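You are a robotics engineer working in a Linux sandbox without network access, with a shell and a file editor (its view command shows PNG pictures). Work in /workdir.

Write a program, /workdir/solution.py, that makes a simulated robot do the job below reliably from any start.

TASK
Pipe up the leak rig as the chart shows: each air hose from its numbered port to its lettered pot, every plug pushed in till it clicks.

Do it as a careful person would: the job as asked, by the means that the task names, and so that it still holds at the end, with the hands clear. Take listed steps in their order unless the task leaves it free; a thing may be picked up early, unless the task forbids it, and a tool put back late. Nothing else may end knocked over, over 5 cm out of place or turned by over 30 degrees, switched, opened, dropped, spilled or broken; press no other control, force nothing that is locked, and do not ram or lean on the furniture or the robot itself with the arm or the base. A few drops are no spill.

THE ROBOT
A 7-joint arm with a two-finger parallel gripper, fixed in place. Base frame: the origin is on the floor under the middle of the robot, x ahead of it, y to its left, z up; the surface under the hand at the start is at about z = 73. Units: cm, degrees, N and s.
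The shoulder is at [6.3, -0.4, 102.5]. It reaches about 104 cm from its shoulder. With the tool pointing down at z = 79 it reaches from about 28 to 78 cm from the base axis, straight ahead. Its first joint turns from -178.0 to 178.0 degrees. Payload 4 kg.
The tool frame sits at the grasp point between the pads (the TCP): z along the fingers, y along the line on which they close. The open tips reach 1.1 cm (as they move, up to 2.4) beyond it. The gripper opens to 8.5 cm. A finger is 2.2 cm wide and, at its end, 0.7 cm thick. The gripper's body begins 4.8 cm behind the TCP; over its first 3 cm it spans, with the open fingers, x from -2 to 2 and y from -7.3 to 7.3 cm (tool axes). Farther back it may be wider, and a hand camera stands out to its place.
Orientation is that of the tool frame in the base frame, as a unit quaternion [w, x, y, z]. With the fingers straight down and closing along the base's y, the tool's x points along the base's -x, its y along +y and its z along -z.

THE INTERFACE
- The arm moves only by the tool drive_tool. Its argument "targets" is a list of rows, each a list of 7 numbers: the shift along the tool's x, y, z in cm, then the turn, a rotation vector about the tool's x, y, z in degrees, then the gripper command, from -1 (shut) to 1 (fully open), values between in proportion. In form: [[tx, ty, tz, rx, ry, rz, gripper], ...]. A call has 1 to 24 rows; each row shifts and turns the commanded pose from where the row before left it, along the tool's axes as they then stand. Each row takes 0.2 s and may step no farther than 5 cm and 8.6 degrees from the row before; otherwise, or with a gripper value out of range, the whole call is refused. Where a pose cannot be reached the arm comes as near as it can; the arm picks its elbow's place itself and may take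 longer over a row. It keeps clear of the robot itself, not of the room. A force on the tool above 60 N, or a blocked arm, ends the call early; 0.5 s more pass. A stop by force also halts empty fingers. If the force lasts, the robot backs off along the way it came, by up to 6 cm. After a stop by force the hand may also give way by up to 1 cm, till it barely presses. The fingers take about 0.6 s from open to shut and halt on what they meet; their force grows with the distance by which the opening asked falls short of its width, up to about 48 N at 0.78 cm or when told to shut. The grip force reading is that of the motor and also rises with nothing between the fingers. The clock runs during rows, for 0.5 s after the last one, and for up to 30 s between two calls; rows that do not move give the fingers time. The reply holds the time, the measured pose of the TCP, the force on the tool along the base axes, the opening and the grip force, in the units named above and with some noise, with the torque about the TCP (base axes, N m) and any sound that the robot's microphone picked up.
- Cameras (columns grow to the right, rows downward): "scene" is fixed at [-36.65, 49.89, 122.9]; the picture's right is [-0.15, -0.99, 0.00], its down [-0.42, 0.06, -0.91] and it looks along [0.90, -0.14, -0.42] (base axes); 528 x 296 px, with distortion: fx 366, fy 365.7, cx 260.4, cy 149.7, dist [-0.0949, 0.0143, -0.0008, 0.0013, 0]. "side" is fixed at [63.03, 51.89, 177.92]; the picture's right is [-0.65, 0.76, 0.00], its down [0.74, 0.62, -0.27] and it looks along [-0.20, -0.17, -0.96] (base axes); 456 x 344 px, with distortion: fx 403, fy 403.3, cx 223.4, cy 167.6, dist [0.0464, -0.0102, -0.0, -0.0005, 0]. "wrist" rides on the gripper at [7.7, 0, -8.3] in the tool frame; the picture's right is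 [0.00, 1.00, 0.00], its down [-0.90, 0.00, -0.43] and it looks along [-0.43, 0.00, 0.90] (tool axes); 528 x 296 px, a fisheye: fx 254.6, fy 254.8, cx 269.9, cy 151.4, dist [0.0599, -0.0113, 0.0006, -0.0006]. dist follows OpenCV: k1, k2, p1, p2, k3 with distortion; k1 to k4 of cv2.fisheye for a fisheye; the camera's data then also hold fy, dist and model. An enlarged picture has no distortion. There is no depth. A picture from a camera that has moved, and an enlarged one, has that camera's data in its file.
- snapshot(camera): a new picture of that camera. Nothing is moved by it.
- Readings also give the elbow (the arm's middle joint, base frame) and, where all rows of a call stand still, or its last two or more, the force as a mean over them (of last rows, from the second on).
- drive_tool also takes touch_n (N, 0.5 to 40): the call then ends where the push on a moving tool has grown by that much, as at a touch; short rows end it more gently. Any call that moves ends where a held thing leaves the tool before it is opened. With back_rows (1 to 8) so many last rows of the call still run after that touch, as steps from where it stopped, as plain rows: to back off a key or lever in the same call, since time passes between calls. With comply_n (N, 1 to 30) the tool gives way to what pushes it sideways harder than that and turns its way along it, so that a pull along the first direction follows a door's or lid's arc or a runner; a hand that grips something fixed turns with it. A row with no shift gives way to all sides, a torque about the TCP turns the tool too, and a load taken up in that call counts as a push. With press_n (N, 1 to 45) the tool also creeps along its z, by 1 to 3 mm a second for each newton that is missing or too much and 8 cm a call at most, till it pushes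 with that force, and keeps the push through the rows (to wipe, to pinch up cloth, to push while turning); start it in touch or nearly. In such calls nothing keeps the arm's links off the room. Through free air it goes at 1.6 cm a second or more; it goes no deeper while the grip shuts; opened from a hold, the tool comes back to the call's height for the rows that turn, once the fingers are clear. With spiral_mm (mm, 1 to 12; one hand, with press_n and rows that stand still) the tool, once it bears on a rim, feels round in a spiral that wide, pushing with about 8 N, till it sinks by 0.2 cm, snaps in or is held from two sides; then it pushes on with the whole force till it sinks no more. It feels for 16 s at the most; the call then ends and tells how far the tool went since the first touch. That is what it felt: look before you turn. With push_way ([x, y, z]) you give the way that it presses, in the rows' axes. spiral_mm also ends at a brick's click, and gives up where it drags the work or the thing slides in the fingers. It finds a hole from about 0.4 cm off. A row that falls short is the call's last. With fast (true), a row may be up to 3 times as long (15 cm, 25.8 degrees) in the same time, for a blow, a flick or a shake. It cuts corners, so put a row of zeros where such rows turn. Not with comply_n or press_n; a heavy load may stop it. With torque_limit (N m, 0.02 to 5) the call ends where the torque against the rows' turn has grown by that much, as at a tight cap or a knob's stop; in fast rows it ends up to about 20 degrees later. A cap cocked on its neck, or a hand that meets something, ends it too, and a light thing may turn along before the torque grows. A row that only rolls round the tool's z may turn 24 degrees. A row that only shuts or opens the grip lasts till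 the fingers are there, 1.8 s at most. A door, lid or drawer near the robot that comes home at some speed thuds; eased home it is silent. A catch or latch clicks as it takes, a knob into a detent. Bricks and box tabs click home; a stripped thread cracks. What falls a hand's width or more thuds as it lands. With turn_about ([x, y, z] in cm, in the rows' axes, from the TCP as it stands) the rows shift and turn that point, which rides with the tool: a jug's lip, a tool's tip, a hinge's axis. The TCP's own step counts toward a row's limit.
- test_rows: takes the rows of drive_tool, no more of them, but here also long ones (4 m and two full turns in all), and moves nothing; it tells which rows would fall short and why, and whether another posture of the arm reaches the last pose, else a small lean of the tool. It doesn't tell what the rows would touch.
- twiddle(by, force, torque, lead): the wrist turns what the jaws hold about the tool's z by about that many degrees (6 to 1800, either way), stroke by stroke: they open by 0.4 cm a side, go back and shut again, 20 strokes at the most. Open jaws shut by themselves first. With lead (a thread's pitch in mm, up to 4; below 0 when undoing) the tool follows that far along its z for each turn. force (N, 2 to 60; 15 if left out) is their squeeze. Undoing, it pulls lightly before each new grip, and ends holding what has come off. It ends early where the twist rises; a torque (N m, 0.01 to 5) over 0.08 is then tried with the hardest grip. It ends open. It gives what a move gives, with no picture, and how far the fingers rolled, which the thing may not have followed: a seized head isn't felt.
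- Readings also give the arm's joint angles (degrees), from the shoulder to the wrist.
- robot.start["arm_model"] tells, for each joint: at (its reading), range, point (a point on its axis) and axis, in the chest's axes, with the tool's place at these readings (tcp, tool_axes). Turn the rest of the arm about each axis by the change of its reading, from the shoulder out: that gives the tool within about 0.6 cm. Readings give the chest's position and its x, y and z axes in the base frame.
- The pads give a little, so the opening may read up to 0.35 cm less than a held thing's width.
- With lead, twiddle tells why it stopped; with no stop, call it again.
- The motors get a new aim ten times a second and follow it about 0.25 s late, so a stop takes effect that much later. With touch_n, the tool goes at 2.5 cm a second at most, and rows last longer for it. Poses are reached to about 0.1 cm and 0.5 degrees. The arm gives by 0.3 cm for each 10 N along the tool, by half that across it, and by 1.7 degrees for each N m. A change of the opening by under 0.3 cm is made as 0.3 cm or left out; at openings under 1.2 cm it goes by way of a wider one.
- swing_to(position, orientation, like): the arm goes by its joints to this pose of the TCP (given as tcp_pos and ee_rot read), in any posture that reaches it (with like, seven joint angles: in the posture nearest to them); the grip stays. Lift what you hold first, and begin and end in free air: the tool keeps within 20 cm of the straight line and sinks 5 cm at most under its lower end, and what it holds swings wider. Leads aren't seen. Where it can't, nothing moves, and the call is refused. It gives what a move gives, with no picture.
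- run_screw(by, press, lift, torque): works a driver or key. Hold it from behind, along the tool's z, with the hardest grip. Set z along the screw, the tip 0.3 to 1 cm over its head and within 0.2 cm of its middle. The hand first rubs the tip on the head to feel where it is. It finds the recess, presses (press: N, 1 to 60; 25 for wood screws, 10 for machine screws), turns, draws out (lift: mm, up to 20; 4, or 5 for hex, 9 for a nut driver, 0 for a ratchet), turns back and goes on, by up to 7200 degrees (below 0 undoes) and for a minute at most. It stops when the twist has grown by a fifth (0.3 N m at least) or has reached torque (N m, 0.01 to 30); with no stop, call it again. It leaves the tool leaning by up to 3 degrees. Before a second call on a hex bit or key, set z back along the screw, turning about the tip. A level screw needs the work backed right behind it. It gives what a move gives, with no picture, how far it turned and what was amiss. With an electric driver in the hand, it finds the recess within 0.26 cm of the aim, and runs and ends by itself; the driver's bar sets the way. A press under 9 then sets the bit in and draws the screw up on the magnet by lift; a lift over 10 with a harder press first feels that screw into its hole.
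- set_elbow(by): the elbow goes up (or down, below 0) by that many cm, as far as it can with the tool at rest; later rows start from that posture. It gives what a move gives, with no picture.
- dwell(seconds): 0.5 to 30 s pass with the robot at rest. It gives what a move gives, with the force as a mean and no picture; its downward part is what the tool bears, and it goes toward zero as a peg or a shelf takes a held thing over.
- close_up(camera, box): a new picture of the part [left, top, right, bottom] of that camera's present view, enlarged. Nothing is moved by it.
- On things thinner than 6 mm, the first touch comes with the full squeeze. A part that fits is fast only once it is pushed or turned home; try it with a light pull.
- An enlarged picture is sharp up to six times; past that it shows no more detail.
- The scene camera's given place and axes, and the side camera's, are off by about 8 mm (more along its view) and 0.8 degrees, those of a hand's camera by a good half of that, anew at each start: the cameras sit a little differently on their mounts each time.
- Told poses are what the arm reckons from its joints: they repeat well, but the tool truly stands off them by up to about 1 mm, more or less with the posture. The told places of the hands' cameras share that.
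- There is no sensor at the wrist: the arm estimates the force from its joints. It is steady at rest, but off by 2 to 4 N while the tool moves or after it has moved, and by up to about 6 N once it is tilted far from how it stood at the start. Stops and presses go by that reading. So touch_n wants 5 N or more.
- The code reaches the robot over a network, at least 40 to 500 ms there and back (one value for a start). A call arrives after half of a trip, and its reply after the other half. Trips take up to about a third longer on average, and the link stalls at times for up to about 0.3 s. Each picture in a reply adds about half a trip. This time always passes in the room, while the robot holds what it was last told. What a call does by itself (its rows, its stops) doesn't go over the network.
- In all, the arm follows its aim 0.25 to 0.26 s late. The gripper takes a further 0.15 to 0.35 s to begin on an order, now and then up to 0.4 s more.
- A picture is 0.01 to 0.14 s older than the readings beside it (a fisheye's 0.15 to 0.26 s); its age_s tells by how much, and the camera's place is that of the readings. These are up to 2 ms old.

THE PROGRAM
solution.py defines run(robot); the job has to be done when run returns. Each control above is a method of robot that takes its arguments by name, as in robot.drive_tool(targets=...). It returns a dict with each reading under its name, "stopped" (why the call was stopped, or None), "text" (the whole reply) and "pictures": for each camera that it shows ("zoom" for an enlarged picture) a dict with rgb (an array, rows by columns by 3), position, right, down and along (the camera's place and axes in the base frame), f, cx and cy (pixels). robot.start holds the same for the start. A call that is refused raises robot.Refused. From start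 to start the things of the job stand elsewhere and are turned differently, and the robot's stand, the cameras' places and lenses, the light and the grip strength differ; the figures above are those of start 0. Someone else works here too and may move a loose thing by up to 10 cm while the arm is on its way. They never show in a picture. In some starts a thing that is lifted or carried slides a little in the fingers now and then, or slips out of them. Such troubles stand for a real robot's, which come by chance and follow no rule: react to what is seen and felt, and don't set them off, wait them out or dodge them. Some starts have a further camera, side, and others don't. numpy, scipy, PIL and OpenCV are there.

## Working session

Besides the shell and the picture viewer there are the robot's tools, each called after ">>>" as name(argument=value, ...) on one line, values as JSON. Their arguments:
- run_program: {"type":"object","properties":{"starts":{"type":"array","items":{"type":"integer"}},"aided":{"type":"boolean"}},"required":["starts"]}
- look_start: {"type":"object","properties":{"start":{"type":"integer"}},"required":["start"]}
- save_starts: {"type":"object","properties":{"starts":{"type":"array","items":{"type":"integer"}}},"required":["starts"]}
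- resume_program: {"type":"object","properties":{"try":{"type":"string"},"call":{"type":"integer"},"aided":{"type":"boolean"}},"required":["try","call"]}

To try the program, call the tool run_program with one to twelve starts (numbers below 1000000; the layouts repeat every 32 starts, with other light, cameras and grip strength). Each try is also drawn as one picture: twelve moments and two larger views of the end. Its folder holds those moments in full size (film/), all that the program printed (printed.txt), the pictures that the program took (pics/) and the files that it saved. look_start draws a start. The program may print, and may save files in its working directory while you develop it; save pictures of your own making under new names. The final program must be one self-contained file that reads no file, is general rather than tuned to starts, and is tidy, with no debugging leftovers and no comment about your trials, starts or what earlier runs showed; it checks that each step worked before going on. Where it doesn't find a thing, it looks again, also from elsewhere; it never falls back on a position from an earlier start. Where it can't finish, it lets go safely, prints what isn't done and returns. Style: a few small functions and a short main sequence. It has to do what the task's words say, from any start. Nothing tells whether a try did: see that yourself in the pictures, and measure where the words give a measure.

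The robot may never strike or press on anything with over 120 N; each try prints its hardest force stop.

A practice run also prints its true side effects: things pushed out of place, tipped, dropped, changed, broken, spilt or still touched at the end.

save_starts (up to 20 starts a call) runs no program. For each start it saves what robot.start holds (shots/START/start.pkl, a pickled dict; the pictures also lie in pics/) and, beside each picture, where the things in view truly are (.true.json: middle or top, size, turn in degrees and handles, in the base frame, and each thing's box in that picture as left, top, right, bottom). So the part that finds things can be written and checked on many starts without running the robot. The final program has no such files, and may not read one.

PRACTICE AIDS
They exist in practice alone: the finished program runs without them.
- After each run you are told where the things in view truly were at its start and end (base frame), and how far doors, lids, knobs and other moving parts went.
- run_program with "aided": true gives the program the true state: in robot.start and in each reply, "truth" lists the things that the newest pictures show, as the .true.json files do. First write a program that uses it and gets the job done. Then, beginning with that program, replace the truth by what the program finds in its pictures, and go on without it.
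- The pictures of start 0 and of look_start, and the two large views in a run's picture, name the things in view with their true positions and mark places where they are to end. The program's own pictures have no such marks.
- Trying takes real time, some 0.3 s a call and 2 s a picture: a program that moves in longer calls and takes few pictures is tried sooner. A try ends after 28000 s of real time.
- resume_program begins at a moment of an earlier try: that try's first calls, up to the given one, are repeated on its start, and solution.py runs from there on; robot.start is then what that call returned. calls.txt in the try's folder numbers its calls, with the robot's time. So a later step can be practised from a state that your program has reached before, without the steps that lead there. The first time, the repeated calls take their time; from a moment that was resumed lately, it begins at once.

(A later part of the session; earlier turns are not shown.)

```bash
cd /workdir && cat src/c_see.py
```

```text
# ---------------------------------------------------------------- seeing

class View:
    """An enlarged picture of the wrist camera, with the tool's pose when it was taken."""

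    def __init__(self, picture, tcp, tool, opening):
        self.rgb = picture["rgb"].astype(np.float32)
        self.f, self.centre = picture["f"], np.array([picture["cx"], picture["cy"]])
        self.tcp, self.tool, self.opening = tcp, tool, opening
        self.told = np.array(picture["position"]), frame(np.array(picture["along"]), np.array(picture["right"]))
        self.position, self.axes = self.told

    def corrected(self, error):
        """Allow for the way the camera sits on its mount: a shift and a turn in the tool frame."""
        self.position = self.told[0] + self.tool @ error[:3]
        self.axes = turn(self.tool @ error[3:]) @ self.told[1]
        return self

    def project(self, points):
        local = (points - self.position) @ self.axes
        return local[..., :2] / np.maximum(local[..., 2:], 0.1) * self.f + self.centre

    def ray(self, pixels):
        flat = (pixels - self.centre) / self.f
        return unit(np.concatenate([flat, np.ones_like(flat[..., :1])], axis=-1) @ self.axes.T)

    def on_level(self, pixels, height):
        ray = self.ray(pixels)
        return self.position + ray * (height - self.position[2]) / ray[..., 2:]

    def scale(self, points):
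        """Pixels to a cm at these points."""
        return self.f / np.maximum((points - self.position) @ self.axes[:, 2], 0.1)

    def sample(self, image, points, outside=0.0):
        """The image's values where the points show."""
        x, y = np.moveaxis(np.rint(self.project(points)).astype(int), -1, 0)
        inside = (x >= 0) & (y >= 0) & (x < image.shape[1]) & (y < image.shape[0])
        values = image[y * inside, x * inside].astype(np.float32)
        values[~inside] = outside
        return values

    @cached_property
    def balanced(self):
        """The picture relative to its paler half, which takes out brightness and colour cast."""
        pixels = self.rgb[::4, ::4].reshape(-1, 3)
        lowest = pixels.min(axis=1)
        return cv2.GaussianBlur(self.rgb, (0, 0), 0.6) / np.median(pixels[lowest >= np.percentile(lowest, 60)], axis=0)

    @cached_property
    def paint(self):
        """For each hose colour, for brass and for teal: how far each pixel has it, from 0 to 1."""
        red, green, blue = np.moveaxis(self.balanced + 0.04, -1, 0)
        brass = ramp(red / blue, 1.2, 1.6) * ramp(green / blue, 1.15, 1.4) * ramp(red / green, 0.9, 1.05)
        most, least = self.balanced.max(axis=-1), self.balanced.min(axis=-1)
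        return {"red": ramp(red / green, 1.35, 1.85) * ramp(green / blue, 1.7, 1.4),
                "yellow": brass, "brass": brass,
                "green": ramp(green / red, 1.1, 1.45) * ramp(green / blue, 1.08, 1.35),
                "blue": ramp(blue / red, 1.15, 1.55) * ramp(blue / green, 1.08, 1.28),
                "black": ramp(most, 0.68, 0.45) * ramp(most - least, 0.17, 0.1),
                "teal": ramp(green / red, 1.25, 1.5) * ramp(blue / green, 1.35, 1.25) * ramp(blue / green, 0.9, 1.0)}

    @cached_property
    def clear(self):
        """1 where the fingers don't hide the scene."""
        mask, spheres = np.ones(self.rgb.shape[:2], np.uint8), hand_spheres(self.opening)
        for side in (-1, 1):
            finger = spheres[(spheres[:, 1] * side > 0) & (spheres[:, 2] > -3)]
            corners = (finger[:, None, :3] + grid(*[(-1, 1)] * 3) * finger[:, None, 3:]).reshape(-1, 3)
            corners[:, 2] = np.minimum(corners[:, 2], 2.5 - 1.1 * (self.opening / FULL_OPENING) ** 3)
            pixels = self.project(corners @ self.tool.T + self.tcp).clip(-3000, 3000)
            cv2.fillConvexPoly(mask, cv2.convexHull(pixels.astype(np.int32)), 0)
        return mask


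def ramp(value, low, high):
    return np.clip((value - low) / (high - low), 0, 1)


def rings(view):
    """The pixels of the holes that have a brass ring round them."""
    red, green, blue = np.moveaxis(view.rgb + 4, -1, 0)
    brass = (np.minimum(red, green * 1.15) - blue) / red
    found = []
    for level in np.median(brass) + np.array([0.25, 0.33, 0.41]):
        contours, links = cv2.findContours((brass > level).astype(np.uint8), cv2.RETR_CCOMP, cv2.CHAIN_APPROX_NONE)
        for contour in (c for i, c in enumerate(contours) if links[0, i, 3] < 0 and len(c) >= 14):
            (x, y), size, _ = cv2.fitEllipse(contour)
            if min(size) < max(5, max(size) / 1.7) or cv2.contourArea(contour) < 0.7 * size[0] * size[1]:
                continue
            rows, columns = np.ogrid[:red.shape[0], :red.shape[1]]
            rows, columns = np.nonzero(np.hypot(columns - x, rows - y) < 0.37 * max(size))
            values = red[rows, columns]
            bright = np.percentile(values, 85)
            dark = np.clip(0.8 * bright - values, 0, 0.3 * bright)
            if dark.sum() > 0.03 * bright * len(values):
                hole = np.array([columns @ dark, rows @ dark]) / dark.sum()
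                if norm(hole - (x, y)) < 0.12 * max(size) and all(norm(hole - other) > 4 for other in found):
                    found.append(hole)
    return np.reshape(found, (-1, 2))


def match_rig(view, table):
    """From the pattern of rings in one picture: how many sockets show, and the rig's origin and axes."""
    model, holes = np.array(list(SOCKETS.values())), rings(view)
    levels = view.on_level(holes[:, None], table + model[:, 2:])
    best = (0, 0, None, None)
    for i, j, k in product(range(len(holes)), range(len(holes)), (0, 1, 2, 5, 6, 7)):
        step = levels[j, k + 2] - levels[i, k]
        if abs(norm(step) - 12) < 0.8:
            axes = frame(UP, step)
            origin = (levels[i, k] + levels[j, k + 2]) / 2 - axes @ model[k + 1]
            misses = norm(levels - (model @ axes.T + origin)).min(axis=0)
            score = np.clip(1 - (misses / 1.5) ** 2, 0, 1).sum() + 0.5 * unit(origin * [1, 1, 0]) @ axes[:, 1]
            if score > best[0]:
                best = (score, np.sum(misses < 1.2), origin, axes)
    return best[1:]


def find_rig(arm, bench):
    """Look down from high up, first where the hand is and then farther round, till the whole rig shows."""
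    first = bearing(arm.tcp)
    for radius, offset in product((58, 45, 70), (0, 28, -28, 56, -56, 84, -84)):
        spot = heading(first + offset) * radius + UP * bench.origin[2]
        for roll, enough in ((None, 10), (first, 10), (first + 120, 9), (first - 120, 9)):
            view = arm.look(spot, 0.2 * unit(spot * [1, 1, 0]) - UP, 50, 32, roll)
            count, origin, axes = match_rig(view, bench.origin[2]) if view else (0, None, None)
            if count >= enough:
                bench.origin, bench.axes, bench.found = origin, axes, True
                return
            if count < 6:
                break
            spot = origin + 6.5 * axes[:, 1]
    raise Trouble("the rig was not found")


def measure_rig(arm, bench):
    """Fit the rig's pose, and the camera's error, to the rings seen from several sides."""
    model, sightings = np.array(list(SOCKETS.values())), []
    for x, y, distance, roll in ((0, 0.1, 34, 90), (0.5, 0.1, 32, 0), (0, 0.6, 30, 90), (-0.5, 0.1, 32, 180),
                                 (0, 0, 28, 220), (0, 0.3, 38, -30), (0, -0.2, 28, 10)):
        view = arm.look(bench.world([0, 6.5, 5]), bench.axes @ [x, y, -1], distance, 17,
                        roll + bearing(bench.axes[:, 0]))
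        for hole in rings(view) if view else []:
            misses = norm(view.project(bench.world(model)) - hole) / view.scale(bench.world(model))
            if misses.min() < 2.2:
                sightings.append((view, misses.argmin(), hole))
    if np.bincount([sighting[1] for sighting in sightings], minlength=len(model)).min() < 2:
        raise Trouble("not all of the rig's sockets were seen")

    def errors(x):
        rows = []
        for view, socket, hole in sightings:
            point = frame(UP, heading(x[3])) @ model[socket] + x[:3]
            rows.append((view.corrected(x[4:]).project(point) - hole) / view.scale(point))
        return np.append(rows, x[4:] * 0.02)
    fit = least_squares(errors, [*bench.origin, bearing(bench.axes[:, 0]), *np.zeros(6)], loss="soft_l1", f_scale=0.03)
    bench.origin, bench.axes, arm.camera_error = fit.x[:3], frame(UP, heading(fit.x[3])), fit.x[4:]
    note("rig", fit.x.round(3), len(sightings), np.median(np.abs(fit.fun)), np.abs(fit.fun).max())
    if np.median(np.abs(fit.fun)) > 0.06:
        raise Trouble("the sockets seen don't fit the rig")


def board_axes(bearings):
    along = heading(bearings)
    lean = np.radians(CHART_LEAN)
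    return frame(np.cross(along, UP) * np.cos(lean) + UP * np.sin(lean), along)


def match_chart(view, bench):
    """The pose of the board that fits its teal header, white face and ten dots best, and how well."""
    teal, pale = view.paint["teal"], ramp(view.balanced.min(axis=-1), 0.5, 0.75)
    span = np.linspace(-20.3, 20.3, 9)
    marks = [(teal, grid(span, (27.4, 30.0)), 1), (1 - teal, grid(span, (26.2, 31.3)), 0.5),
             (1 - teal, grid((-21.7, 21.7), (27.6, 29.8)), 0.5), (pale, grid(span, (1.6, 26.2)), 0.7),
             (1 - pale, np.array(list(CHART_DOTS.values())), 1)]
    best = np.append(bench.world([0, 32, 0])[:2], bearing(bench.axes[:, 0]))
    for reach, step, swivel, blur in ((36, 2, 44, 5), (8, 0.5, 8, 2), (0.8, 0.2, 1.6, 1)):
        shifts = np.arange(-reach, reach + step / 2, step)
        poses = best + grid(shifts, shifts, np.arange(-swivel, swivel + step, 2 * step))
        origins, axes = np.insert(poses[:, :2], 2, bench.origin[2], axis=1), board_axes(poses[:, 2])
        score = 0
        for image, spots, weight in marks:
            points = spots @ axes[..., :2].transpose(0, 2, 1) + origins[:, None]
            shown = view.sample(view.clear, points)
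            values = view.sample(cv2.GaussianBlur(image, (0, 0), blur), points) * shown
            score += weight * values.sum(axis=1) / (0.8 * shown.sum(axis=1) + 0.2 * len(spots))
        best = poses[score.argmax()]
    return (origins[score.argmax()], axes[score.argmax()]), score.max() / sum(mark[2] for mark in marks)


def read_dots(view, chart):
    """For each colour the port and the pot that its line joins, or None if the dots aren't plain."""
    dots = chart[0] + np.array(list(CHART_DOTS.values())) @ chart[1][:, :2].T
    around = dots[:, None] + grid(*[(-0.3, 0, 0.3)] * 2) @ chart[1][:, :2].T
    shares = np.array([view.sample(view.paint[colour] * view.clear, around).mean(axis=1) for colour in COLOURS])
    ends = [[name for name, best, share in zip(CHART_DOTS, shares.argmax(axis=0), row) if best == i and share > 0.5]
            for i, row in enumerate(shares)]
    if all(len(pair) == 2 and pair[0].isdigit() and pair[1].isalpha() for pair in ends):
        return dict(zip(COLOURS, ends))
    return None


def find_chart(arm, bench):
    """Look behind the rig for the chart's board."""
    for x, slope in product((-5, -30, 20), (0.7, 1.1)):
        view = arm.look(bench.world([x, 36, 12]), bench.axes @ [0, 1, -slope], 58, 38, bearing(bench.axes[:, 1]))
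        chart, score = match_chart(view, bench) if view else (None, 0)
        if score > 0.75:
            bench.chart = chart
            return
    raise Trouble("the chart was not found")


def read_chart(arm, bench):
    """Which port and pot each hose joins."""
    for distance, slope, side in ((52, 0.3, 0), (46, 0.6, 0), (52, 0.3, 0.4), (52, 0.3, -0.4), (60, 0.8, 0)):
        origin, axes = bench.chart
        middle, direction = origin + axes @ [-2, 15, 0], axes @ [side, 0, -1] - slope * UP
        view = arm.look(middle, direction, distance, 28, bearing(axes[:, 1]))
        chart, score = match_chart(view, bench) if view else (None, 0)
        routes = score > 0.8 and read_dots(view, chart)
        if routes:
            bench.chart = chart
            return routes
    raise Trouble("the chart could not be read")


def silhouette(origin, rays, centre, axis, blur):
    """How far each ray meets a plug's colour and its brass; centre and axis may hold several poses."""
    offset, cosine = centre - origin, axis @ rays.T
    sine = np.sqrt(np.clip(1 - cosine ** 2, 1e-3, 1))
    aside = np.abs(np.cross(axis, offset) @ rays.T) / sine
    along = (cosine * (offset @ rays.T) - np.sum(axis * offset, axis=-1, keepdims=True)) / sine

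    def part(start, end, radius):
        rim = np.sqrt(np.clip(radius ** 2 - aside ** 2, 0, None)) * np.abs(cosine)
        inside = np.minimum(radius - aside, rim + np.minimum(end * sine - along, along - start * sine))
        return ramp(inside, -blur, blur)
    barrel = np.maximum(part(BACK + 0.08, FRONT, BARREL_RADIUS), part(BACK, FRONT, 0.62))
    nose = np.maximum(part(FRONT, TIP - 0.12, NOSE_RADIUS), part(FRONT, TIP, 0.24))
    tail = np.maximum(part(TAIL + 0.33, BACK, 0.37), part(TAIL, BACK, 0.31))
    hose, away = part(TAIL - 2.2, TAIL, HOSE_RADIUS), cosine > 0
    brass = np.maximum(np.minimum(nose, 1 - barrel * away), np.minimum(tail, 1 - np.where(away, hose, barrel)))
    return np.minimum(barrel + nose + tail + hose, 1) - brass, brass


class Patch:
    """The pixels round a plug in one view."""

    def __init__(self, view, colour, spacing, centre, axis=None):
        steps = np.arange(-4, 4, spacing)
        flat = grid(steps, steps)
        if axis is not None:
            shown = axis @ view.axes[:, :2]
            flat = flat[(norm(across(flat, unit(shown))) < 1.5) & (flat @ unit(shown) > TAIL * norm(shown) - 1)]
        points = centre + flat[norm(flat) < 4] @ view.axes[:, :2].T
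        points = points[view.sample(view.clear, points) > 0]
        self.origin, self.rays, self.area = view.position, view.ray(np.rint(view.project(points))), spacing ** 2
        blur = spacing * view.scale(centre) / 2
        self.seen = [view.sample(cv2.GaussianBlur(view.paint[name], (0, 0), blur), points)
                     for name in (colour, "brass")]
        self.blur, self.like_brass = spacing * 1.1, colour == "yellow"

    def expected(self, centre, axis):
        colour, brass = silhouette(self.origin, self.rays, centre, axis, self.blur)
        return (colour + brass,) * 2 if self.like_brass else (colour, brass)

    def errors(self, centre, axis):
        return np.concatenate([(expected - seen) * weight for expected, seen, weight
                               in zip(self.expected(centre, axis), self.seen, (1.0, 1.5))], axis=-1)

    def agreement(self, centre, axis):
        """Areas seen and expected: of the colour, of the brass, and of a bare margin round the plug."""
        colour, brass = silhouette(self.origin, self.rays, centre, axis, 0.02)
        margin = (sum(silhouette(self.origin, self.rays, centre, axis, 0.5)) > 0) & (colour + brass == 0)
        return np.array([[colour @ self.seen[0], brass @ self.seen[1], margin @ (1 - self.seen[0])],
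                         [colour.sum(), brass.sum(), margin.sum()]]) * self.area


def quality(patches, centre, axis):
    """From 0 to 1: how well a plug at this pose shows in the patches."""
    seen, expected = sum(patch.agreement(centre, axis) for patch in patches)
    return np.prod(ramp(seen / (expected + 0.05), np.array([0.45, 0.1, 0.1]), np.array([0.93, 0.7, 0.85])))


def fit_plug(views, plug, stiffness=0.1, spacings=(0.16, 0.07), nod=0.1):
    """Move a plug's pose till its outline fits the views.

    The stiffness holds it to where it was; nod does that for its tilt toward the first camera."""
    sideways = frame(plug.axis, np.cross(plug.axis, plug.centre - views[0].position))[:, :2]
    x, weights = np.zeros(5), np.array([stiffness] * 4 + [nod])

    def pose(x):
        return plug.centre + x[:3], unit(plug.axis + sideways @ x[3:] / 2)
    for spacing in spacings:
        patches = [Patch(view, plug.colour, spacing, *pose(x)) for view in views]
        x = least_squares(lambda x: np.concatenate([*[p.errors(*pose(x)) * spacing for p in patches], x * weights]),
                          x, max_nfev=15, ftol=1e-4).x
    return Plug(plug.colour, *pose(x), quality(patches, *pose(x)))


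def plug_at(views, colour, middle):
    """The plug whose barrel has its middle about here."""
    axes = np.vstack([heading(np.arange(0, 360, 12 / np.cos(tilt))) * np.cos(tilt) + UP * np.sin(tilt)
                      for tilt in np.radians([-84, -66, -48, -30, -14, 0, 20, 45])])
    centres = middle - axes * (FRONT + BACK) / 2
    cost = sum(np.sum(Patch(view, colour, 0.3, middle).errors(centres, axes) ** 2, axis=1) for view in views)
    best = fit_plug(views, Plug(colour, centres[cost.argmin()], axes[cost.argmin()], 0), spacings=(0.16,))
    return fit_plug(views, best) if best.quality > 0.1 else best


def depths(view, colour, pixels_per_cm):
    """For each pixel: how far it lies inside (above 0) or outside the slim things of that colour."""
    mask = ((view.paint[colour] > 0.5) & (view.clear > 0)).astype(np.uint8)
    size = int(3.8 * pixels_per_cm) | 1
    mask -= cv2.morphologyEx(mask, cv2.MORPH_OPEN, np.ones((size, size), np.uint8))
    mask = cv2.morphologyEx(mask, cv2.MORPH_CLOSE, np.ones((3, 3), np.uint8))
    return cv2.distanceTransform(mask, cv2.DIST_L2, 5) - cv2.distanceTransform(1 - mask, cv2.DIST_L2, 5)


def can_be(bench, plug):
    """Whether a plug could be there: clear of solid things, or standing in a free socket."""
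    tip = plug.centre + TIP * plug.axis
    standing = plug.axis[2] < -0.9 and any(norm(tip - bench.socket(name) + 0.6 * UP) < 0.9
                                           for name in SOCKETS if name not in bench.seated)
    gaps = bench.distance(plug.centre + np.outer([BACK, FRONT, TIP], plug.axis))
    return standing or np.all(gaps > [0.15, 0.25, -0.3])


def plugs_among(views, bench, colour, cores):
    """The plugs that explain the points at which the views show something thick."""
    fits = []
    while len(cores) and len(fits) < 12:
        middle = cores[cKDTree(cores).query_ball_point(cores, 0.9, return_length=True).argmax()]
        plug = plug_at(views, colour, middle)
        fits.append(plug._replace(quality=plug.quality * can_be(bench, plug)))
        taken = norm(cores - middle) < 0.8
        if fits[-1].quality > 0.8:
            taken |= (norm(across(cores - plug.centre, plug.axis)) < 1.0) & (norm(cores - plug.centre) < 2.6)
        cores = cores[~taken]
    plugs = []
    for plug in sorted(fits, key=lambda fit: -fit.quality):
        if plug.quality > 0.4 and all(norm(plug.centre - other.centre) > 1.3 for other in plugs):
            plugs.append(plug)
    return plugs[:2]


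def hose_points(bench, colour, points):
    """Those points that lie on the table or, for a hose that has been handled, hang together as a piece of it."""
    keep = points[:, 2] < bench.origin[2] + 2
    if colour in bench.handled and len(points):
        tree = cKDTree(points)
        labels = connected_components(tree.sparse_distance_matrix(tree, 0.75))[1]
        keep |= np.bincount(labels)[labels] > 80
    return points[keep & (bench.distance(points) > 0.15)]


def read_scene(views, bench, spot, field, wanted):
    """The loose plugs of the wanted colours round the spot; the bench learns where all hoses run."""
    steps = np.arange(-field, field, 0.4)
    voxels = grid(steps, steps, np.arange(0.3, 22 if bench.seated else 9, 0.4))
    voxels = voxels[norm(voxels[:, :2]) < field] + [*spot[:2], bench.origin[2]]
    voxels = voxels[bench.inland(voxels) > -15]
    visible = np.array([view.sample(view.clear, voxels) > 0 for view in views])
    voxels, visible = voxels[visible.sum(axis=0) >= 2], visible[:, visible.sum(axis=0) >= 2]
    depth = np.array([view.sample(np.dstack([depths(view, colour, view.scale(spot)) for colour in COLOURS]), voxels).T
                      / view.scale(voxels) for view in views])
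    plugs = []
    for colour, inside in zip(COLOURS, depth.transpose(1, 0, 2)):
        near = voxels[np.all(visible & (inside > -0.15), axis=0)]
        known = bench.hoses.get(colour, np.empty((0, 3)))
        unseen = ~np.all([view.sample(view.clear, known) for view in views], axis=0)
        bench.hoses[colour] = np.vstack([known[unseen | (norm((known - spot)[:, :2]) > field)],
                                         hose_points(bench, colour, near)])
        if colour in wanted:
            thick = np.where(visible, ramp(inside, 0.25, 0.55), 0.4)
            cores = voxels[(thick.mean(axis=0) > 0.6) & (np.sort(thick, axis=0)[-2] > 0.6)]
            plugs += plugs_among(views, bench, colour, cores[bench.distance(cores) > 0.4])
    return plugs


def views_of(arm, spot, field, swivel=0):
    """Three pictures of the field (a radius) round a spot, from different sides; or none."""
    away, views = bearing(spot - arm.chain.shoulder) + swivel, []
    if arm.opening < FULL_OPENING:
        arm.grip(FULL_OPENING)
    for angle, tilt in ((0, 0.55), (105, 0.35), (-105, 0.35), (60, 0.7), (-60, 0.7)):
        view = arm.look(spot, heading(away + angle) * tilt - UP, max(28, 1.8 * field), field)
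        views += [view] if view else []
        if len(views) == 3:
            return views
    return []


def scan(arm, bench, spot, field, wanted, swivel=0):
    """Look at a spot and return the loose plugs of the wanted colours."""
    views = views_of(arm, spot, field, swivel)
    plugs = read_scene(views, bench, spot, field, wanted) if views else []
    bench.last_seen.update({plug.colour: plug.centre for plug in reversed(plugs)})
    return plugs


def survey(arm, bench):
    """Look either side of the rig for the hoses; where they lie, there is table."""
    for side in (-1, 1):
        scan(arm, bench, bench.world([side * 29, 7, 0]), 22, COLOURS)
    low = bench.soft()[bench.soft()[:, 2] < bench.origin[2] + 1]
    lying = low[cKDTree(low).query_ball_point(low, 1.0, return_length=True) > 4] if len(low) else low
    plate = bench.world(grid((-15.7, 15.7), (-4.9, 16.9), (0,)))
    bench.edges = ConvexHull(np.vstack([plate, bench.chart[0], lying])[:, :2]).equations


def bare_stretches(bench, colour):
    """The middles and directions of the thin, straight bits of a hose."""
    points, found = bench.hoses.get(colour, np.empty((0, 3))), []
    for point in points[bench.distance(points, table=False) > 1.2]:
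        if all(norm(point - middle) > 1.5 for middle, _ in found):
            near = points[norm(points - point) < 2.2]
            spread, axes = np.linalg.eigh(np.cov(near.T, bias=True) + 1e-6 * np.eye(3))
            if len(near) > 15 and spread[0] < 0.1 and spread[1] < 0.33 and spread[2] > 1.1:
                found.append((near.mean(axis=0), axes[:, 2]))
    return np.reshape(found, (-1, 2, 3))


def hose_end(bench, colour, anchor):
    """The farthest bit that shows of a hose, or None."""
    middles = bare_stretches(bench, colour)[:, 0]
    if len(middles) < 3:
        return None
    return middles[norm((middles - (bench.socket(anchor) if anchor else bench.origin))[:, :2]).argmax()]


def left_standing(arm, bench, colour, swivel):
    """The plug of this hose that was left in a socket short of its click, if it still stands there."""
    spot = bench.socket(bench.unclicked[colour]) + (FRONT + 0.5) * UP
    views = views_of(arm, spot, 13, swivel)
    if views:
        read_scene(views, bench, spot, 13, [])
        plug = fit_plug(views, Plug(colour, spot, -UP, 0), stiffness=1.0, nod=1.0)
        note("  standing", (plug.centre - spot) @ bench.axes, plug.axis @ bench.axes, plug.quality.round(2))
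        if plug.quality > 0.1 and can_be(bench, plug):
            return [plug]
    return []


def search_spots(bench, last, anchor):
    """Spots and fields to look at for a plug: where it last lay, then all round the rig."""
    first = last, 13 + 3 * min(len(bench.tried), 3)
    if anchor:
        first = (2 * last + bench.socket(anchor)) / 3 + 2 * UP, 18
    around = bench.world([(0, 6, 2), (-29, 7, 0), (29, 7, 0), (0, 26, 0), (30, 24, 0), (-30, 24, 0), (42, 8, 0)])
    return [first, *[(spot, 20) for spot in around[np.argsort(norm(around - last))]]]


def find_plugs(arm, bench, colour, anchor, go):
    """The loose plugs of a hose; none if only the hose itself shows.  Every other go searches on even then."""
    swivel, end = (0, 40, -40)[go % 3], None
    plugs = colour in bench.unclicked and (left_standing(arm, bench, colour, swivel)
                                           or left_standing(arm, bench, colour, swivel + 50))
    if plugs:
        return plugs
    bench.unclicked.pop(colour, None)
    for spot, field in search_spots(bench, bench.last_seen.pop(colour, bench.origin), anchor):
        plugs = scan(arm, bench, spot, field, [colour], swivel)
        if not plugs and end is None and (end := hose_end(bench, colour, anchor)) is not None:
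            plugs = scan(arm, bench, (end + spot) / 2, 22, [colour], swivel + 50)
        if plugs:
            return plugs
        if end is not None and go % 2 == 0:
            break
    if end is None:
        raise Trouble(f"the {colour} hose was not found")
    farther = hose_end(bench, colour, anchor)
    bench.last_seen[colour] = end if farther is None else farther
    return []


def sits_home(views, bench, socket):
    """Whether the views show the plug standing right down on this socket."""
    home = Plug(bench.seated[socket], bench.socket(socket) + FRONT * UP, -UP, 0)
    seen = fit_plug(views, home, stiffness=1.0, nod=1.0)
    note("  home", socket, (seen.centre - home.centre) @ bench.axes, seen.axis @ bench.axes, seen.quality.round(2))
    return seen.quality > 0.05 and norm(seen.centre - home.centre) < 0.35


def inspect_rig(arm, bench):
    """See how the hoses now run over the rig, and strike off any plug that is not home in two looks."""
    spot = bench.world([0, 6.5, 9])
    views = views_of(arm, spot, 19)
    for socket in [name for name in bench.seated if not (views and sits_home(views, bench, name))]:
        closer = views_of(arm, bench.socket(socket) + 2 * UP, 8, swivel=40)
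        if closer and not sits_home(closer, bench, socket):
            print(f"the plug is not home in socket {socket}")
            bench.last_seen[bench.seated.pop(socket)] = bench.socket(socket)
    if views:
        read_scene(views, bench, spot, 19, [])
```

```bash
cd /workdir && cat src/d_plan.py; cat src/z_dbg.py
```

```text
# ---------------------------------------------------------------- planning

def hold_at(slant, depth=0.6, proud=True):
    """A plug at a slant to the fingers, its axis that deep inside their corner.

    It is held by its middle, or with the barrel's front proud of the fingers so that it can be pushed home."""
    sine, cosine = np.sin(np.radians(slant)), np.cos(np.radians(slant))
    axis, back = np.array([sine, 0, cosine]), np.array([cosine, 0, -sine])
    along = (FINGER_CORNERS @ axis).max() + 0.4 - FRONT if proud else 1.4 * cosine - (FRONT + BACK) / 2
    return Hold(axis * along + back * ((FINGER_CORNERS @ back).min() + depth + 0.1), axis)


def pivoted(hold, angle, about=0.0):
    """The hold with the plug turned between the pads, about a point of its axis."""
    axis = turn([0, angle, 0]) @ hold.axis
    return Hold(hold.centre + about * (hold.axis - axis), axis)


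def tip_of(hold):
    return hold.centre + TIP * hold.axis


def lead(hold):
    """How far the plug's tip is ahead of the fingers."""
    return ((tip_of(hold) - FINGER_CORNERS) @ hold.axis).min()


def tool_holding(hold, axis, side):
    """The tool's axes when the held plug points along the axis and the hand leans to that side of it."""
    return frame(axis, side) @ frame(hold.axis, -UP).T


def way_up(tool):
    """As near to straight up as the fingers can go without brushing what is between them."""
    return unit(across(UP, tool[..., 1]))


def hand_room(bench, tcp, tool, opening):
    """For hand poses: the room from solid things, and a cost for coming near them with the hand's body."""
    spheres = hand_spheres(opening)
    gaps = bench.distance(placed(spheres, tcp, tool)) - spheres[:, 3]
    return gaps.min(axis=-1), 2 * np.clip(1.2 - gaps[..., spheres[:, 2] < -3].min(axis=-1), 0, None)


def hand_brushing(bench, tcp, tool, opening, soft):
    spheres = hand_spheres(opening)
    return bench.brushing(placed(spheres, tcp, tool), spheres[:, 3] + 0.3, soft)


def best_insertion(arm, bench, hold, socket, far_end, whim):
    """The side to which the hand leans over a socket and the posture a little above it; or None."""
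    leans, hose_way = heading(np.arange(0, 360, 10)), unit((far_end - bench.socket(socket)) * [1, 1, 0])
    tool = tool_holding(hold, -UP, leans)
    tcp = bench.socket(socket) + UP * max(FRONT, TIP - lead(hold)) - tool @ hold.centre
    room, tight = hand_room(bench, tcp + 0.3 * UP, tool, 2.6)
    brushed = hand_brushing(bench, tcp + np.outer([0, 2, 5], UP)[:, None], tool, 2.6, bench.soft()).mean(axis=0)
    shyness = 0.8 if far_end[2] > bench.socket(socket)[2] else 0.3   # a hose from higher up can wrap round the nose
    costs = tight + 1.2 * brushed + 2 * np.clip(leans @ hose_way + shyness, 0, None) ** 2 + 0.5 * leans @ whim
    best = arm.best_posture(tcp + 4 * UP, tool, np.where(room > 0, costs, np.inf), margin=None)
    return Insertion(leans[best[0]], *best[1:]) if best and lead(hold) > 0.8 else None


def inserting_holds(arm, bench, socket, far_end, whim):
    """The slanted holds with which a plug can be put into the socket, and their costs."""
    insertions = {slant: best_insertion(arm, bench, hold_at(slant), socket, far_end, whim)
                  for slant in (20, 28, 35, 42, 50, 58, 66)}
    costs = {slant: insertion.cost for slant, insertion in insertions.items() if insertion}
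    return [(hold_at(slant, depth), cost - min(costs.values()) + abs(slant - 38) / 15 + 1 - depth)
            for slant, cost in costs.items() for depth in (0.6, 1.0)]


def level_hold(slant, depth, side, shift=0.0):
    """A hold by the barrel's middle, or that far behind it, with the camera on one side or the other."""
    centre, axis = np.array(hold_at(slant, depth, proud=False)) * [side, side, 1]
    return Hold(centre + shift * axis, axis)


def moving_holds():
    """The holds with which a plug can be carried, and their costs."""
    return [(level_hold(slant, depth, side, shift), abs(slant - 90) / 40 + 1 - depth + 2 * abs(shift))
            for slant, depth, side, shift in product(range(60, 136, 15), (0.3, 0.6), (1, -1), (0, 0.8, -0.8))]


def pinching_holds(depths):
    """The holds with which a hose can be taken by a bare stretch, and their costs."""
    return [(level_hold(slant, depth, side), abs(slant - 90) / 40 - depth)
            for slant, depth, side in product((70, 90, 110), depths, (1, -1))]


def grasps_of(bench, plug, hold, opening):
    """The ways to come to a plug for this hold: directions out, tool axes, TCPs and costs."""
    rolls = np.array([0, 7, -7, 14, -14, *range(22, 345, 15)])
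    sides = turn(np.outer(rolls, plug.axis)) @ unit(across(UP + 0.01 * bench.axes[:, 0], plug.axis))
    tool = tool_holding(hold, plug.axis, sides)
    tcp = plug.centre - tool @ hold.centre
    good = (tool[:, 2, 2] < -0.3) & (np.abs(tool[:, 2, 1]) < 0.75) & (hand_room(bench, tcp, tool, opening)[0] > 0.04)
    good[good] = hand_room(bench, tcp[good], tool[good], 2 * BARREL_RADIUS)[0] > -0.05
    outs = np.vstack([way_up(tool[good]), sides[good], -tool[good, :, 2]])
    tool, tcp = np.tile(tool[good], (3, 1, 1)), np.tile(tcp[good], (3, 1))
    path = tcp + np.array([0, 0.7, 2, 4, 6])[:, None, None] * outs
    room, tight = hand_room(bench, path, tool, opening)
    own, others = bench.hoses.get(plug.colour, np.empty((0, 3))), bench.soft(without=plug.colour)
    offsets = own - plug.centre
    own = own[(norm(across(offsets, plug.axis)) > 1.25) | (np.abs(offsets @ plug.axis + 0.5) > 3.2)]
    brushed = sum(weight * hand_brushing(bench, path, tool, opening, soft) for weight, soft in ((5, own), (2, others)))
    pads = placed(grid((-0.8, 0, 0.8), (-1, 1), (2.0, 1.2, 0.4, -0.4, -1.1)), tcp, tool)
    pinched = bench.brushing(pads, np.full(30, 0.5), np.vstack([own, others]))
    costs = brushed.mean(axis=0) + tight[0] + 2 * (pinched + np.abs(tool[:, 2, 1])) + 1 - outs[:, 2]
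    return zip(*(values[room.min(axis=0) > 0.04] for values in (outs, tool, tcp, costs)))


def best_grasp(arm, bench, plugs, holds, whim):
    """The best way to take one of the plugs with one of the holds, or None."""
    options = []
    for plug, (hold, hold_cost), opening in product(plugs, holds, (3.4, 2.6, 2.0)):
        failures = sum(norm(plug.centre - place) < 2 for place in bench.tried)
        extra = hold_cost + (3.4 - opening) ** 2 / 2 + 2 * (1 - plug.quality) + 3 * failures
        options += [(plug, hold, opening, out, tool, tcp, cost + extra + tool[:, 2] @ whim)
                    for out, tool, tcp, cost in grasps_of(bench, plug, hold, opening)
                    if arm.chain.stretch(np.array([tcp, tcp + 3 * out]), tool).max() < 0.985]
    options = sorted(options, key=lambda option: option[-1])[:400]
    best = options and arm.best_posture(*(np.array([option[i] for option in options]) for i in (5, 4, 6)), margin=None)
    return Grasp(*options[best[0]][:5], *best[1:]) if best else None


def best_pinch(arm, bench, colour, ends, whim):
    """The best way to take the hose itself, near one of these ends if the other one is plugged in; or None."""
    lying, raised, farthest = [], [], 8.5 if colour in bench.seated.values() else np.inf
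    for middle, axis in bare_stretches(bench, colour):
        on_table = middle[2] < bench.origin[2] + 0.8
        if on_table:
            middle, axis = np.append(middle[:2], bench.origin[2] + HOSE_RADIUS), unit(axis * [1, 1, 0])
        to_end = min((end - middle for end in ends), key=norm)
        if 3.5 < norm(to_end) < farthest:
            stretch = Plug(colour, middle, axis * np.copysign(1, axis @ to_end), 2 - norm(to_end) / 4)
            (lying if on_table else raised).append(stretch)
    grasps = [best_grasp(arm, bench, stretches, pinching_holds(depths), whim)
              for stretches, depths in ((lying, [0.06]), (raised, [0.5, 0.9]))]
    return min(filter(None, grasps), key=lambda grasp: grasp.cost, default=None)


def crowding(bench, points, colour):
    """A cost for laying a hose along these points: near other hoses, solid things or the table's edge."""
    soft = bench.soft(without=colour)
    hoses = cKDTree(soft).query(points)[0] if len(soft) else np.inf
    return (np.clip(5 - hoses, 0, None) + np.clip(6 - bench.distance(points, table=False), 0, None)
            + 2 * np.clip(2 - bench.inland(points), 0, None)).mean(axis=-1)


def awkward_to_take(arm, bench, spots, axes, hold=hold_at(42)):
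    """A cost for holding plugs that lie at these spots."""
    tool = tool_holding(hold, axes, UP)
    tcp = spots - tool @ hold.centre
    room = hand_room(bench, tcp + 0.3 * UP, tool, 3.4)[0]
    return 36 * np.clip(np.abs(arm.chain.stretch(tcp, tool) - 0.65) - 0.16, 0, None) + 6 * (room < 0.2)


def overboard(bench, spots):
    """A cost for a plug that trails at these spots: it could swing off the front of the table."""
    return 0.15 * bench.inland(spots - 8 * bench.axes[:, 1]).clip(None, 0) ** 2


def trailing_ways(arm, bench, colour, socket, whim):
    """The ways in which a hose in this socket could lie out on the table, best first, with their costs."""
    axes, anchor = heading(np.arange(0, 360, 7.5)), bench.socket(socket)
    corridor = far_end_of(bench, socket, axes[:, None], np.array([17, 20, 22, 24, 27])[:, None])
    overhead = anchor + axes[:, None] * np.array([4, 7, 10, 13])[:, None] + np.outer([6, 6, 4, 1], UP)
    spots = far_end_of(bench, socket, axes)
    costs = (crowding(bench, corridor, colour) + awkward_to_take(arm, bench, spots, axes) + overboard(bench, spots)
             + 0.3 * bench.brushing(overhead, np.full(4, 3.0), bench.soft(without=colour)) + axes @ whim)
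    return axes[np.argsort(costs)], np.sort(costs)


def far_end_of(bench, socket, way, reach=22):
    """Where the far plug lies when a hose runs from the socket that way."""
    return np.append(bench.socket(socket)[:2], bench.origin[2] + BARREL_RADIUS) + reach * way


def straying(bench, spots, axes):
    """A cost for the far plug of a hose drawn out to these spots: it could catch on the rig or swing off the table."""
    trail = spots - axes * np.linspace(0, TRAIL, 5)[:, None, None]
    sides = trail[2] + np.cross(UP, axes) * np.array([9, -9])[:, None, None]
    return (2 * np.clip(4 - bench.distance(trail, table=False).min(axis=0), 0, None)
            + 2 * np.clip(5 - bench.inland(trail[-1]), 0, None) - 0.6 * bench.inland(sides).min(axis=0).clip(None, 0))


def staging_spots(arm, bench, colour, hold, whim):
    """Places and directions for laying a loose hose out within easy reach, best first, with their costs."""
    choice = grid(np.arange(-45, 46, 3), np.arange(-6, 25, 3), np.arange(0, 360, 20))
    spots, axes = bench.world(np.insert(choice[:, :2], 2, BARREL_RADIUS, axis=1)), heading(choice[:, 2])
    free = (bench.inland(spots) > 0) & (bench.distance(spots, table=False) > 4)
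    spots, axes = spots[free], axes[free]
    corridor = spots[:, None] + axes[:, None] * np.array([2, 0, 0, -2, -5, -9, -13, -TRAIL])[:, None]
    costs = (crowding(bench, corridor, colour) + awkward_to_take(arm, bench, spots, axes) + straying(bench, spots, axes)
             + norm(spots - arm.tcp) / 60 + 0.3 * axes @ whim)
    order = np.argsort(costs + np.clip(awkward_to_take(arm, bench, spots, axes, hold) - 3, 0, None))[:60]
    return spots[order], axes[order], costs[order]


def hose_order(routes):
    """Hoses that keep to the middle come first; each starts at its outer end, so that the other trails clear."""
    def outward(name):
        return abs(SOCKETS[name][0]), name.isalpha()
    ends = {colour: sorted(pair, key=outward, reverse=True) for colour, pair in routes.items()}
    return sorted(ends.items(), key=lambda item: (outward(item[1][0])[0], outward(routes[item[0]][1])[0]))


# ---- development only
import pickle, time, sys, os, copy, traceback, base64, zlib
np.set_printoptions(precision=2, suppress=True, linewidth=200, legacy='1.25')
LOG, G, T0, STATES, RESUME, SHOTS = [], {}, time.time(), [], None, True
_print = print
def note(*a):
    with open('dbg.txt', 'a') as f: _print(*a, file=f)
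def print(*a):
    note('TROUBLE', *a); _print(*a, '@', G['arm'].robot.n)
def show(g): return g and (round(float(np.degrees(np.arctan2(*g.hold.axis[::2])))), g.opening, round(float(g.tool[2, 1]), 2), (g.out @ g.tool)[::2].round(1), round(float(g.out[2]), 1), round(float(g.cost), 1), g.q.round())
def true_offset(p):
    T = [t for t in G.get('truth') or [] if t.get('name') == 'hose plug']
    t = T and min(T, key=lambda t: norm(t['centre'] - p.centre))
    return T and f"true {(t['centre'] - p.centre) @ G['arm'].tool} tilt {t.get('tilt')} vs {np.degrees(np.arccos(abs(p.axis[2]))):.0f}"
class Spy:
    def __init__(s, robot): s.r, s.start, s.Refused, s.n = robot, robot.start, robot.Refused, 0
    def __getattr__(s, k):
        def call(**kw):
            try: r = getattr(s.r, k)(**kw)
            except s.Refused as e: note('   !! refused', k, str(e)[:30], G['arm'].q.round(), np.round(kw.get('like', 0))); raise
            s.n += 1
            if k == 'swing_to' and np.abs(np.array(r['joint angles']) - kw['like']).max() > 10: note('   !! other posture', np.round(kw['like']), np.round(r['joint angles']))
            if r.get('stopped'): note('   !!', k, r['stopped'], '@', s.n)
            if 'out of reach' in r.get('text', ''): note('   !! out of reach', r['joint angles'])
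            if r.get('heard'): note('   heard', r['heard'], '@', s.n)
            if k == 'close_up' and kw['camera'] == 'wrist':
                a = G['arm']; f = sys._getframe(1); G['truth'] = r.get('truth')
                while f.f_code.co_name in ('picture', 'picture_at', 'look', 'look_at_plug', 'views_of'): f = f.f_back
                LOG.append(dict(tag=f"{f.f_code.co_name}@{s.n}", pic=r['pictures']['zoom'], tcp=a.tcp, tool=a.tool, width=a.width, truth=r.get('truth'), q=a.q, seated=dict(a.bench.seated)))
            return r
        return call
def shot(tag, half=30):
    a = G['arm']; p = a.robot.start.get('pictures', {}).get('scene')
    if p is None or not SHOTS: return
    X = a.tcp * .5 + a.bench.world([0, 6, 6]) * .5; c = (X - p['position']) @ np.array([p['right'], p['down'], p['along']]).T
    u = c[:2] / c[2] * p['f'] + [p['cx'], p['cy']]; h = half * p['f'] / c[2]; H, W = p['rgb'].shape[:2]
    try: r = a.robot.close_up(camera='scene', box=[float(x) for x in (max(0, u[0] - h), max(0, u[1] - h * .6), min(W - 1, u[0] + h), min(H - 1, u[1] + h * .6))])
    except a.robot.Refused: return
    LOG.append(dict(tag=f"S-{tag}@{a.robot.n}", pic=r['pictures']['zoom'], truth=r.get('truth')))
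def save():
    a = G['arm']; b = a.bench
    pickle.dump(dict(log=LOG, origin=b.origin, axes=b.axes, chart=b.chart, err=a.camera_error, states=STATES, routes=G.get('routes'), start=a.robot.start), open('log.pkl', 'wb'))
def wrap(name, after=True):
    f = globals()[name]
    def g(*a, **k):
        if name == 'plug_in':
            A = G['arm']; note(f'== state {len(STATES)} call {A.robot.n} t={A.reply["time"]:.0f} real={time.time() - T0:.0f}')
            STATES.append(dict(call=A.robot.n, bench=copy.deepcopy(vars(A.bench)), err=A.camera_error, args=a[2:], opening=A.opening))
        try: return f(*a, **k)
        finally:
            if after: shot(name)
    globals()[name] = g
for _n in ('hang_and_trail', 'arch_over', 'let_go'): wrap(_n)
wrap('plug_in', False)
_init, _look_round, _run = Arm.__init__, look_round, run
def _i(s, *a): _init(s, *a); G['arm'] = s
Arm.__init__ = _i
def look_round(arm, bench):
    if RESUME:
        vars(bench).update(RESUME['bench']); arm.camera_error = RESUME['err']; G['routes'] = RESUME['routes']
    else: G['routes'] = _look_round(arm, bench)
    return G['routes']
def run(robot):
    spy = Spy(robot)
    if RESUME:
        pics = {k: dict(v, rgb=np.zeros(v['rgb'], np.uint8)) for k, v in RESUME['start']['pictures'].items()}
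        spy.start = {**RESUME['start'], **robot.start, 'pictures': pics}; spy.n = RESUME['call']
    try: _run(spy)
    except KeyError as e:
        if 'experiment' not in str(e): traceback.print_exc(file=sys.stdout)
    except Exception: traceback.print_exc(file=sys.stdout)
    finally:
        save(); _print('seated', ''.join(G['arm'].bench.seated), 'goes', len(STATES), 'real', round(time.time() - T0))
```

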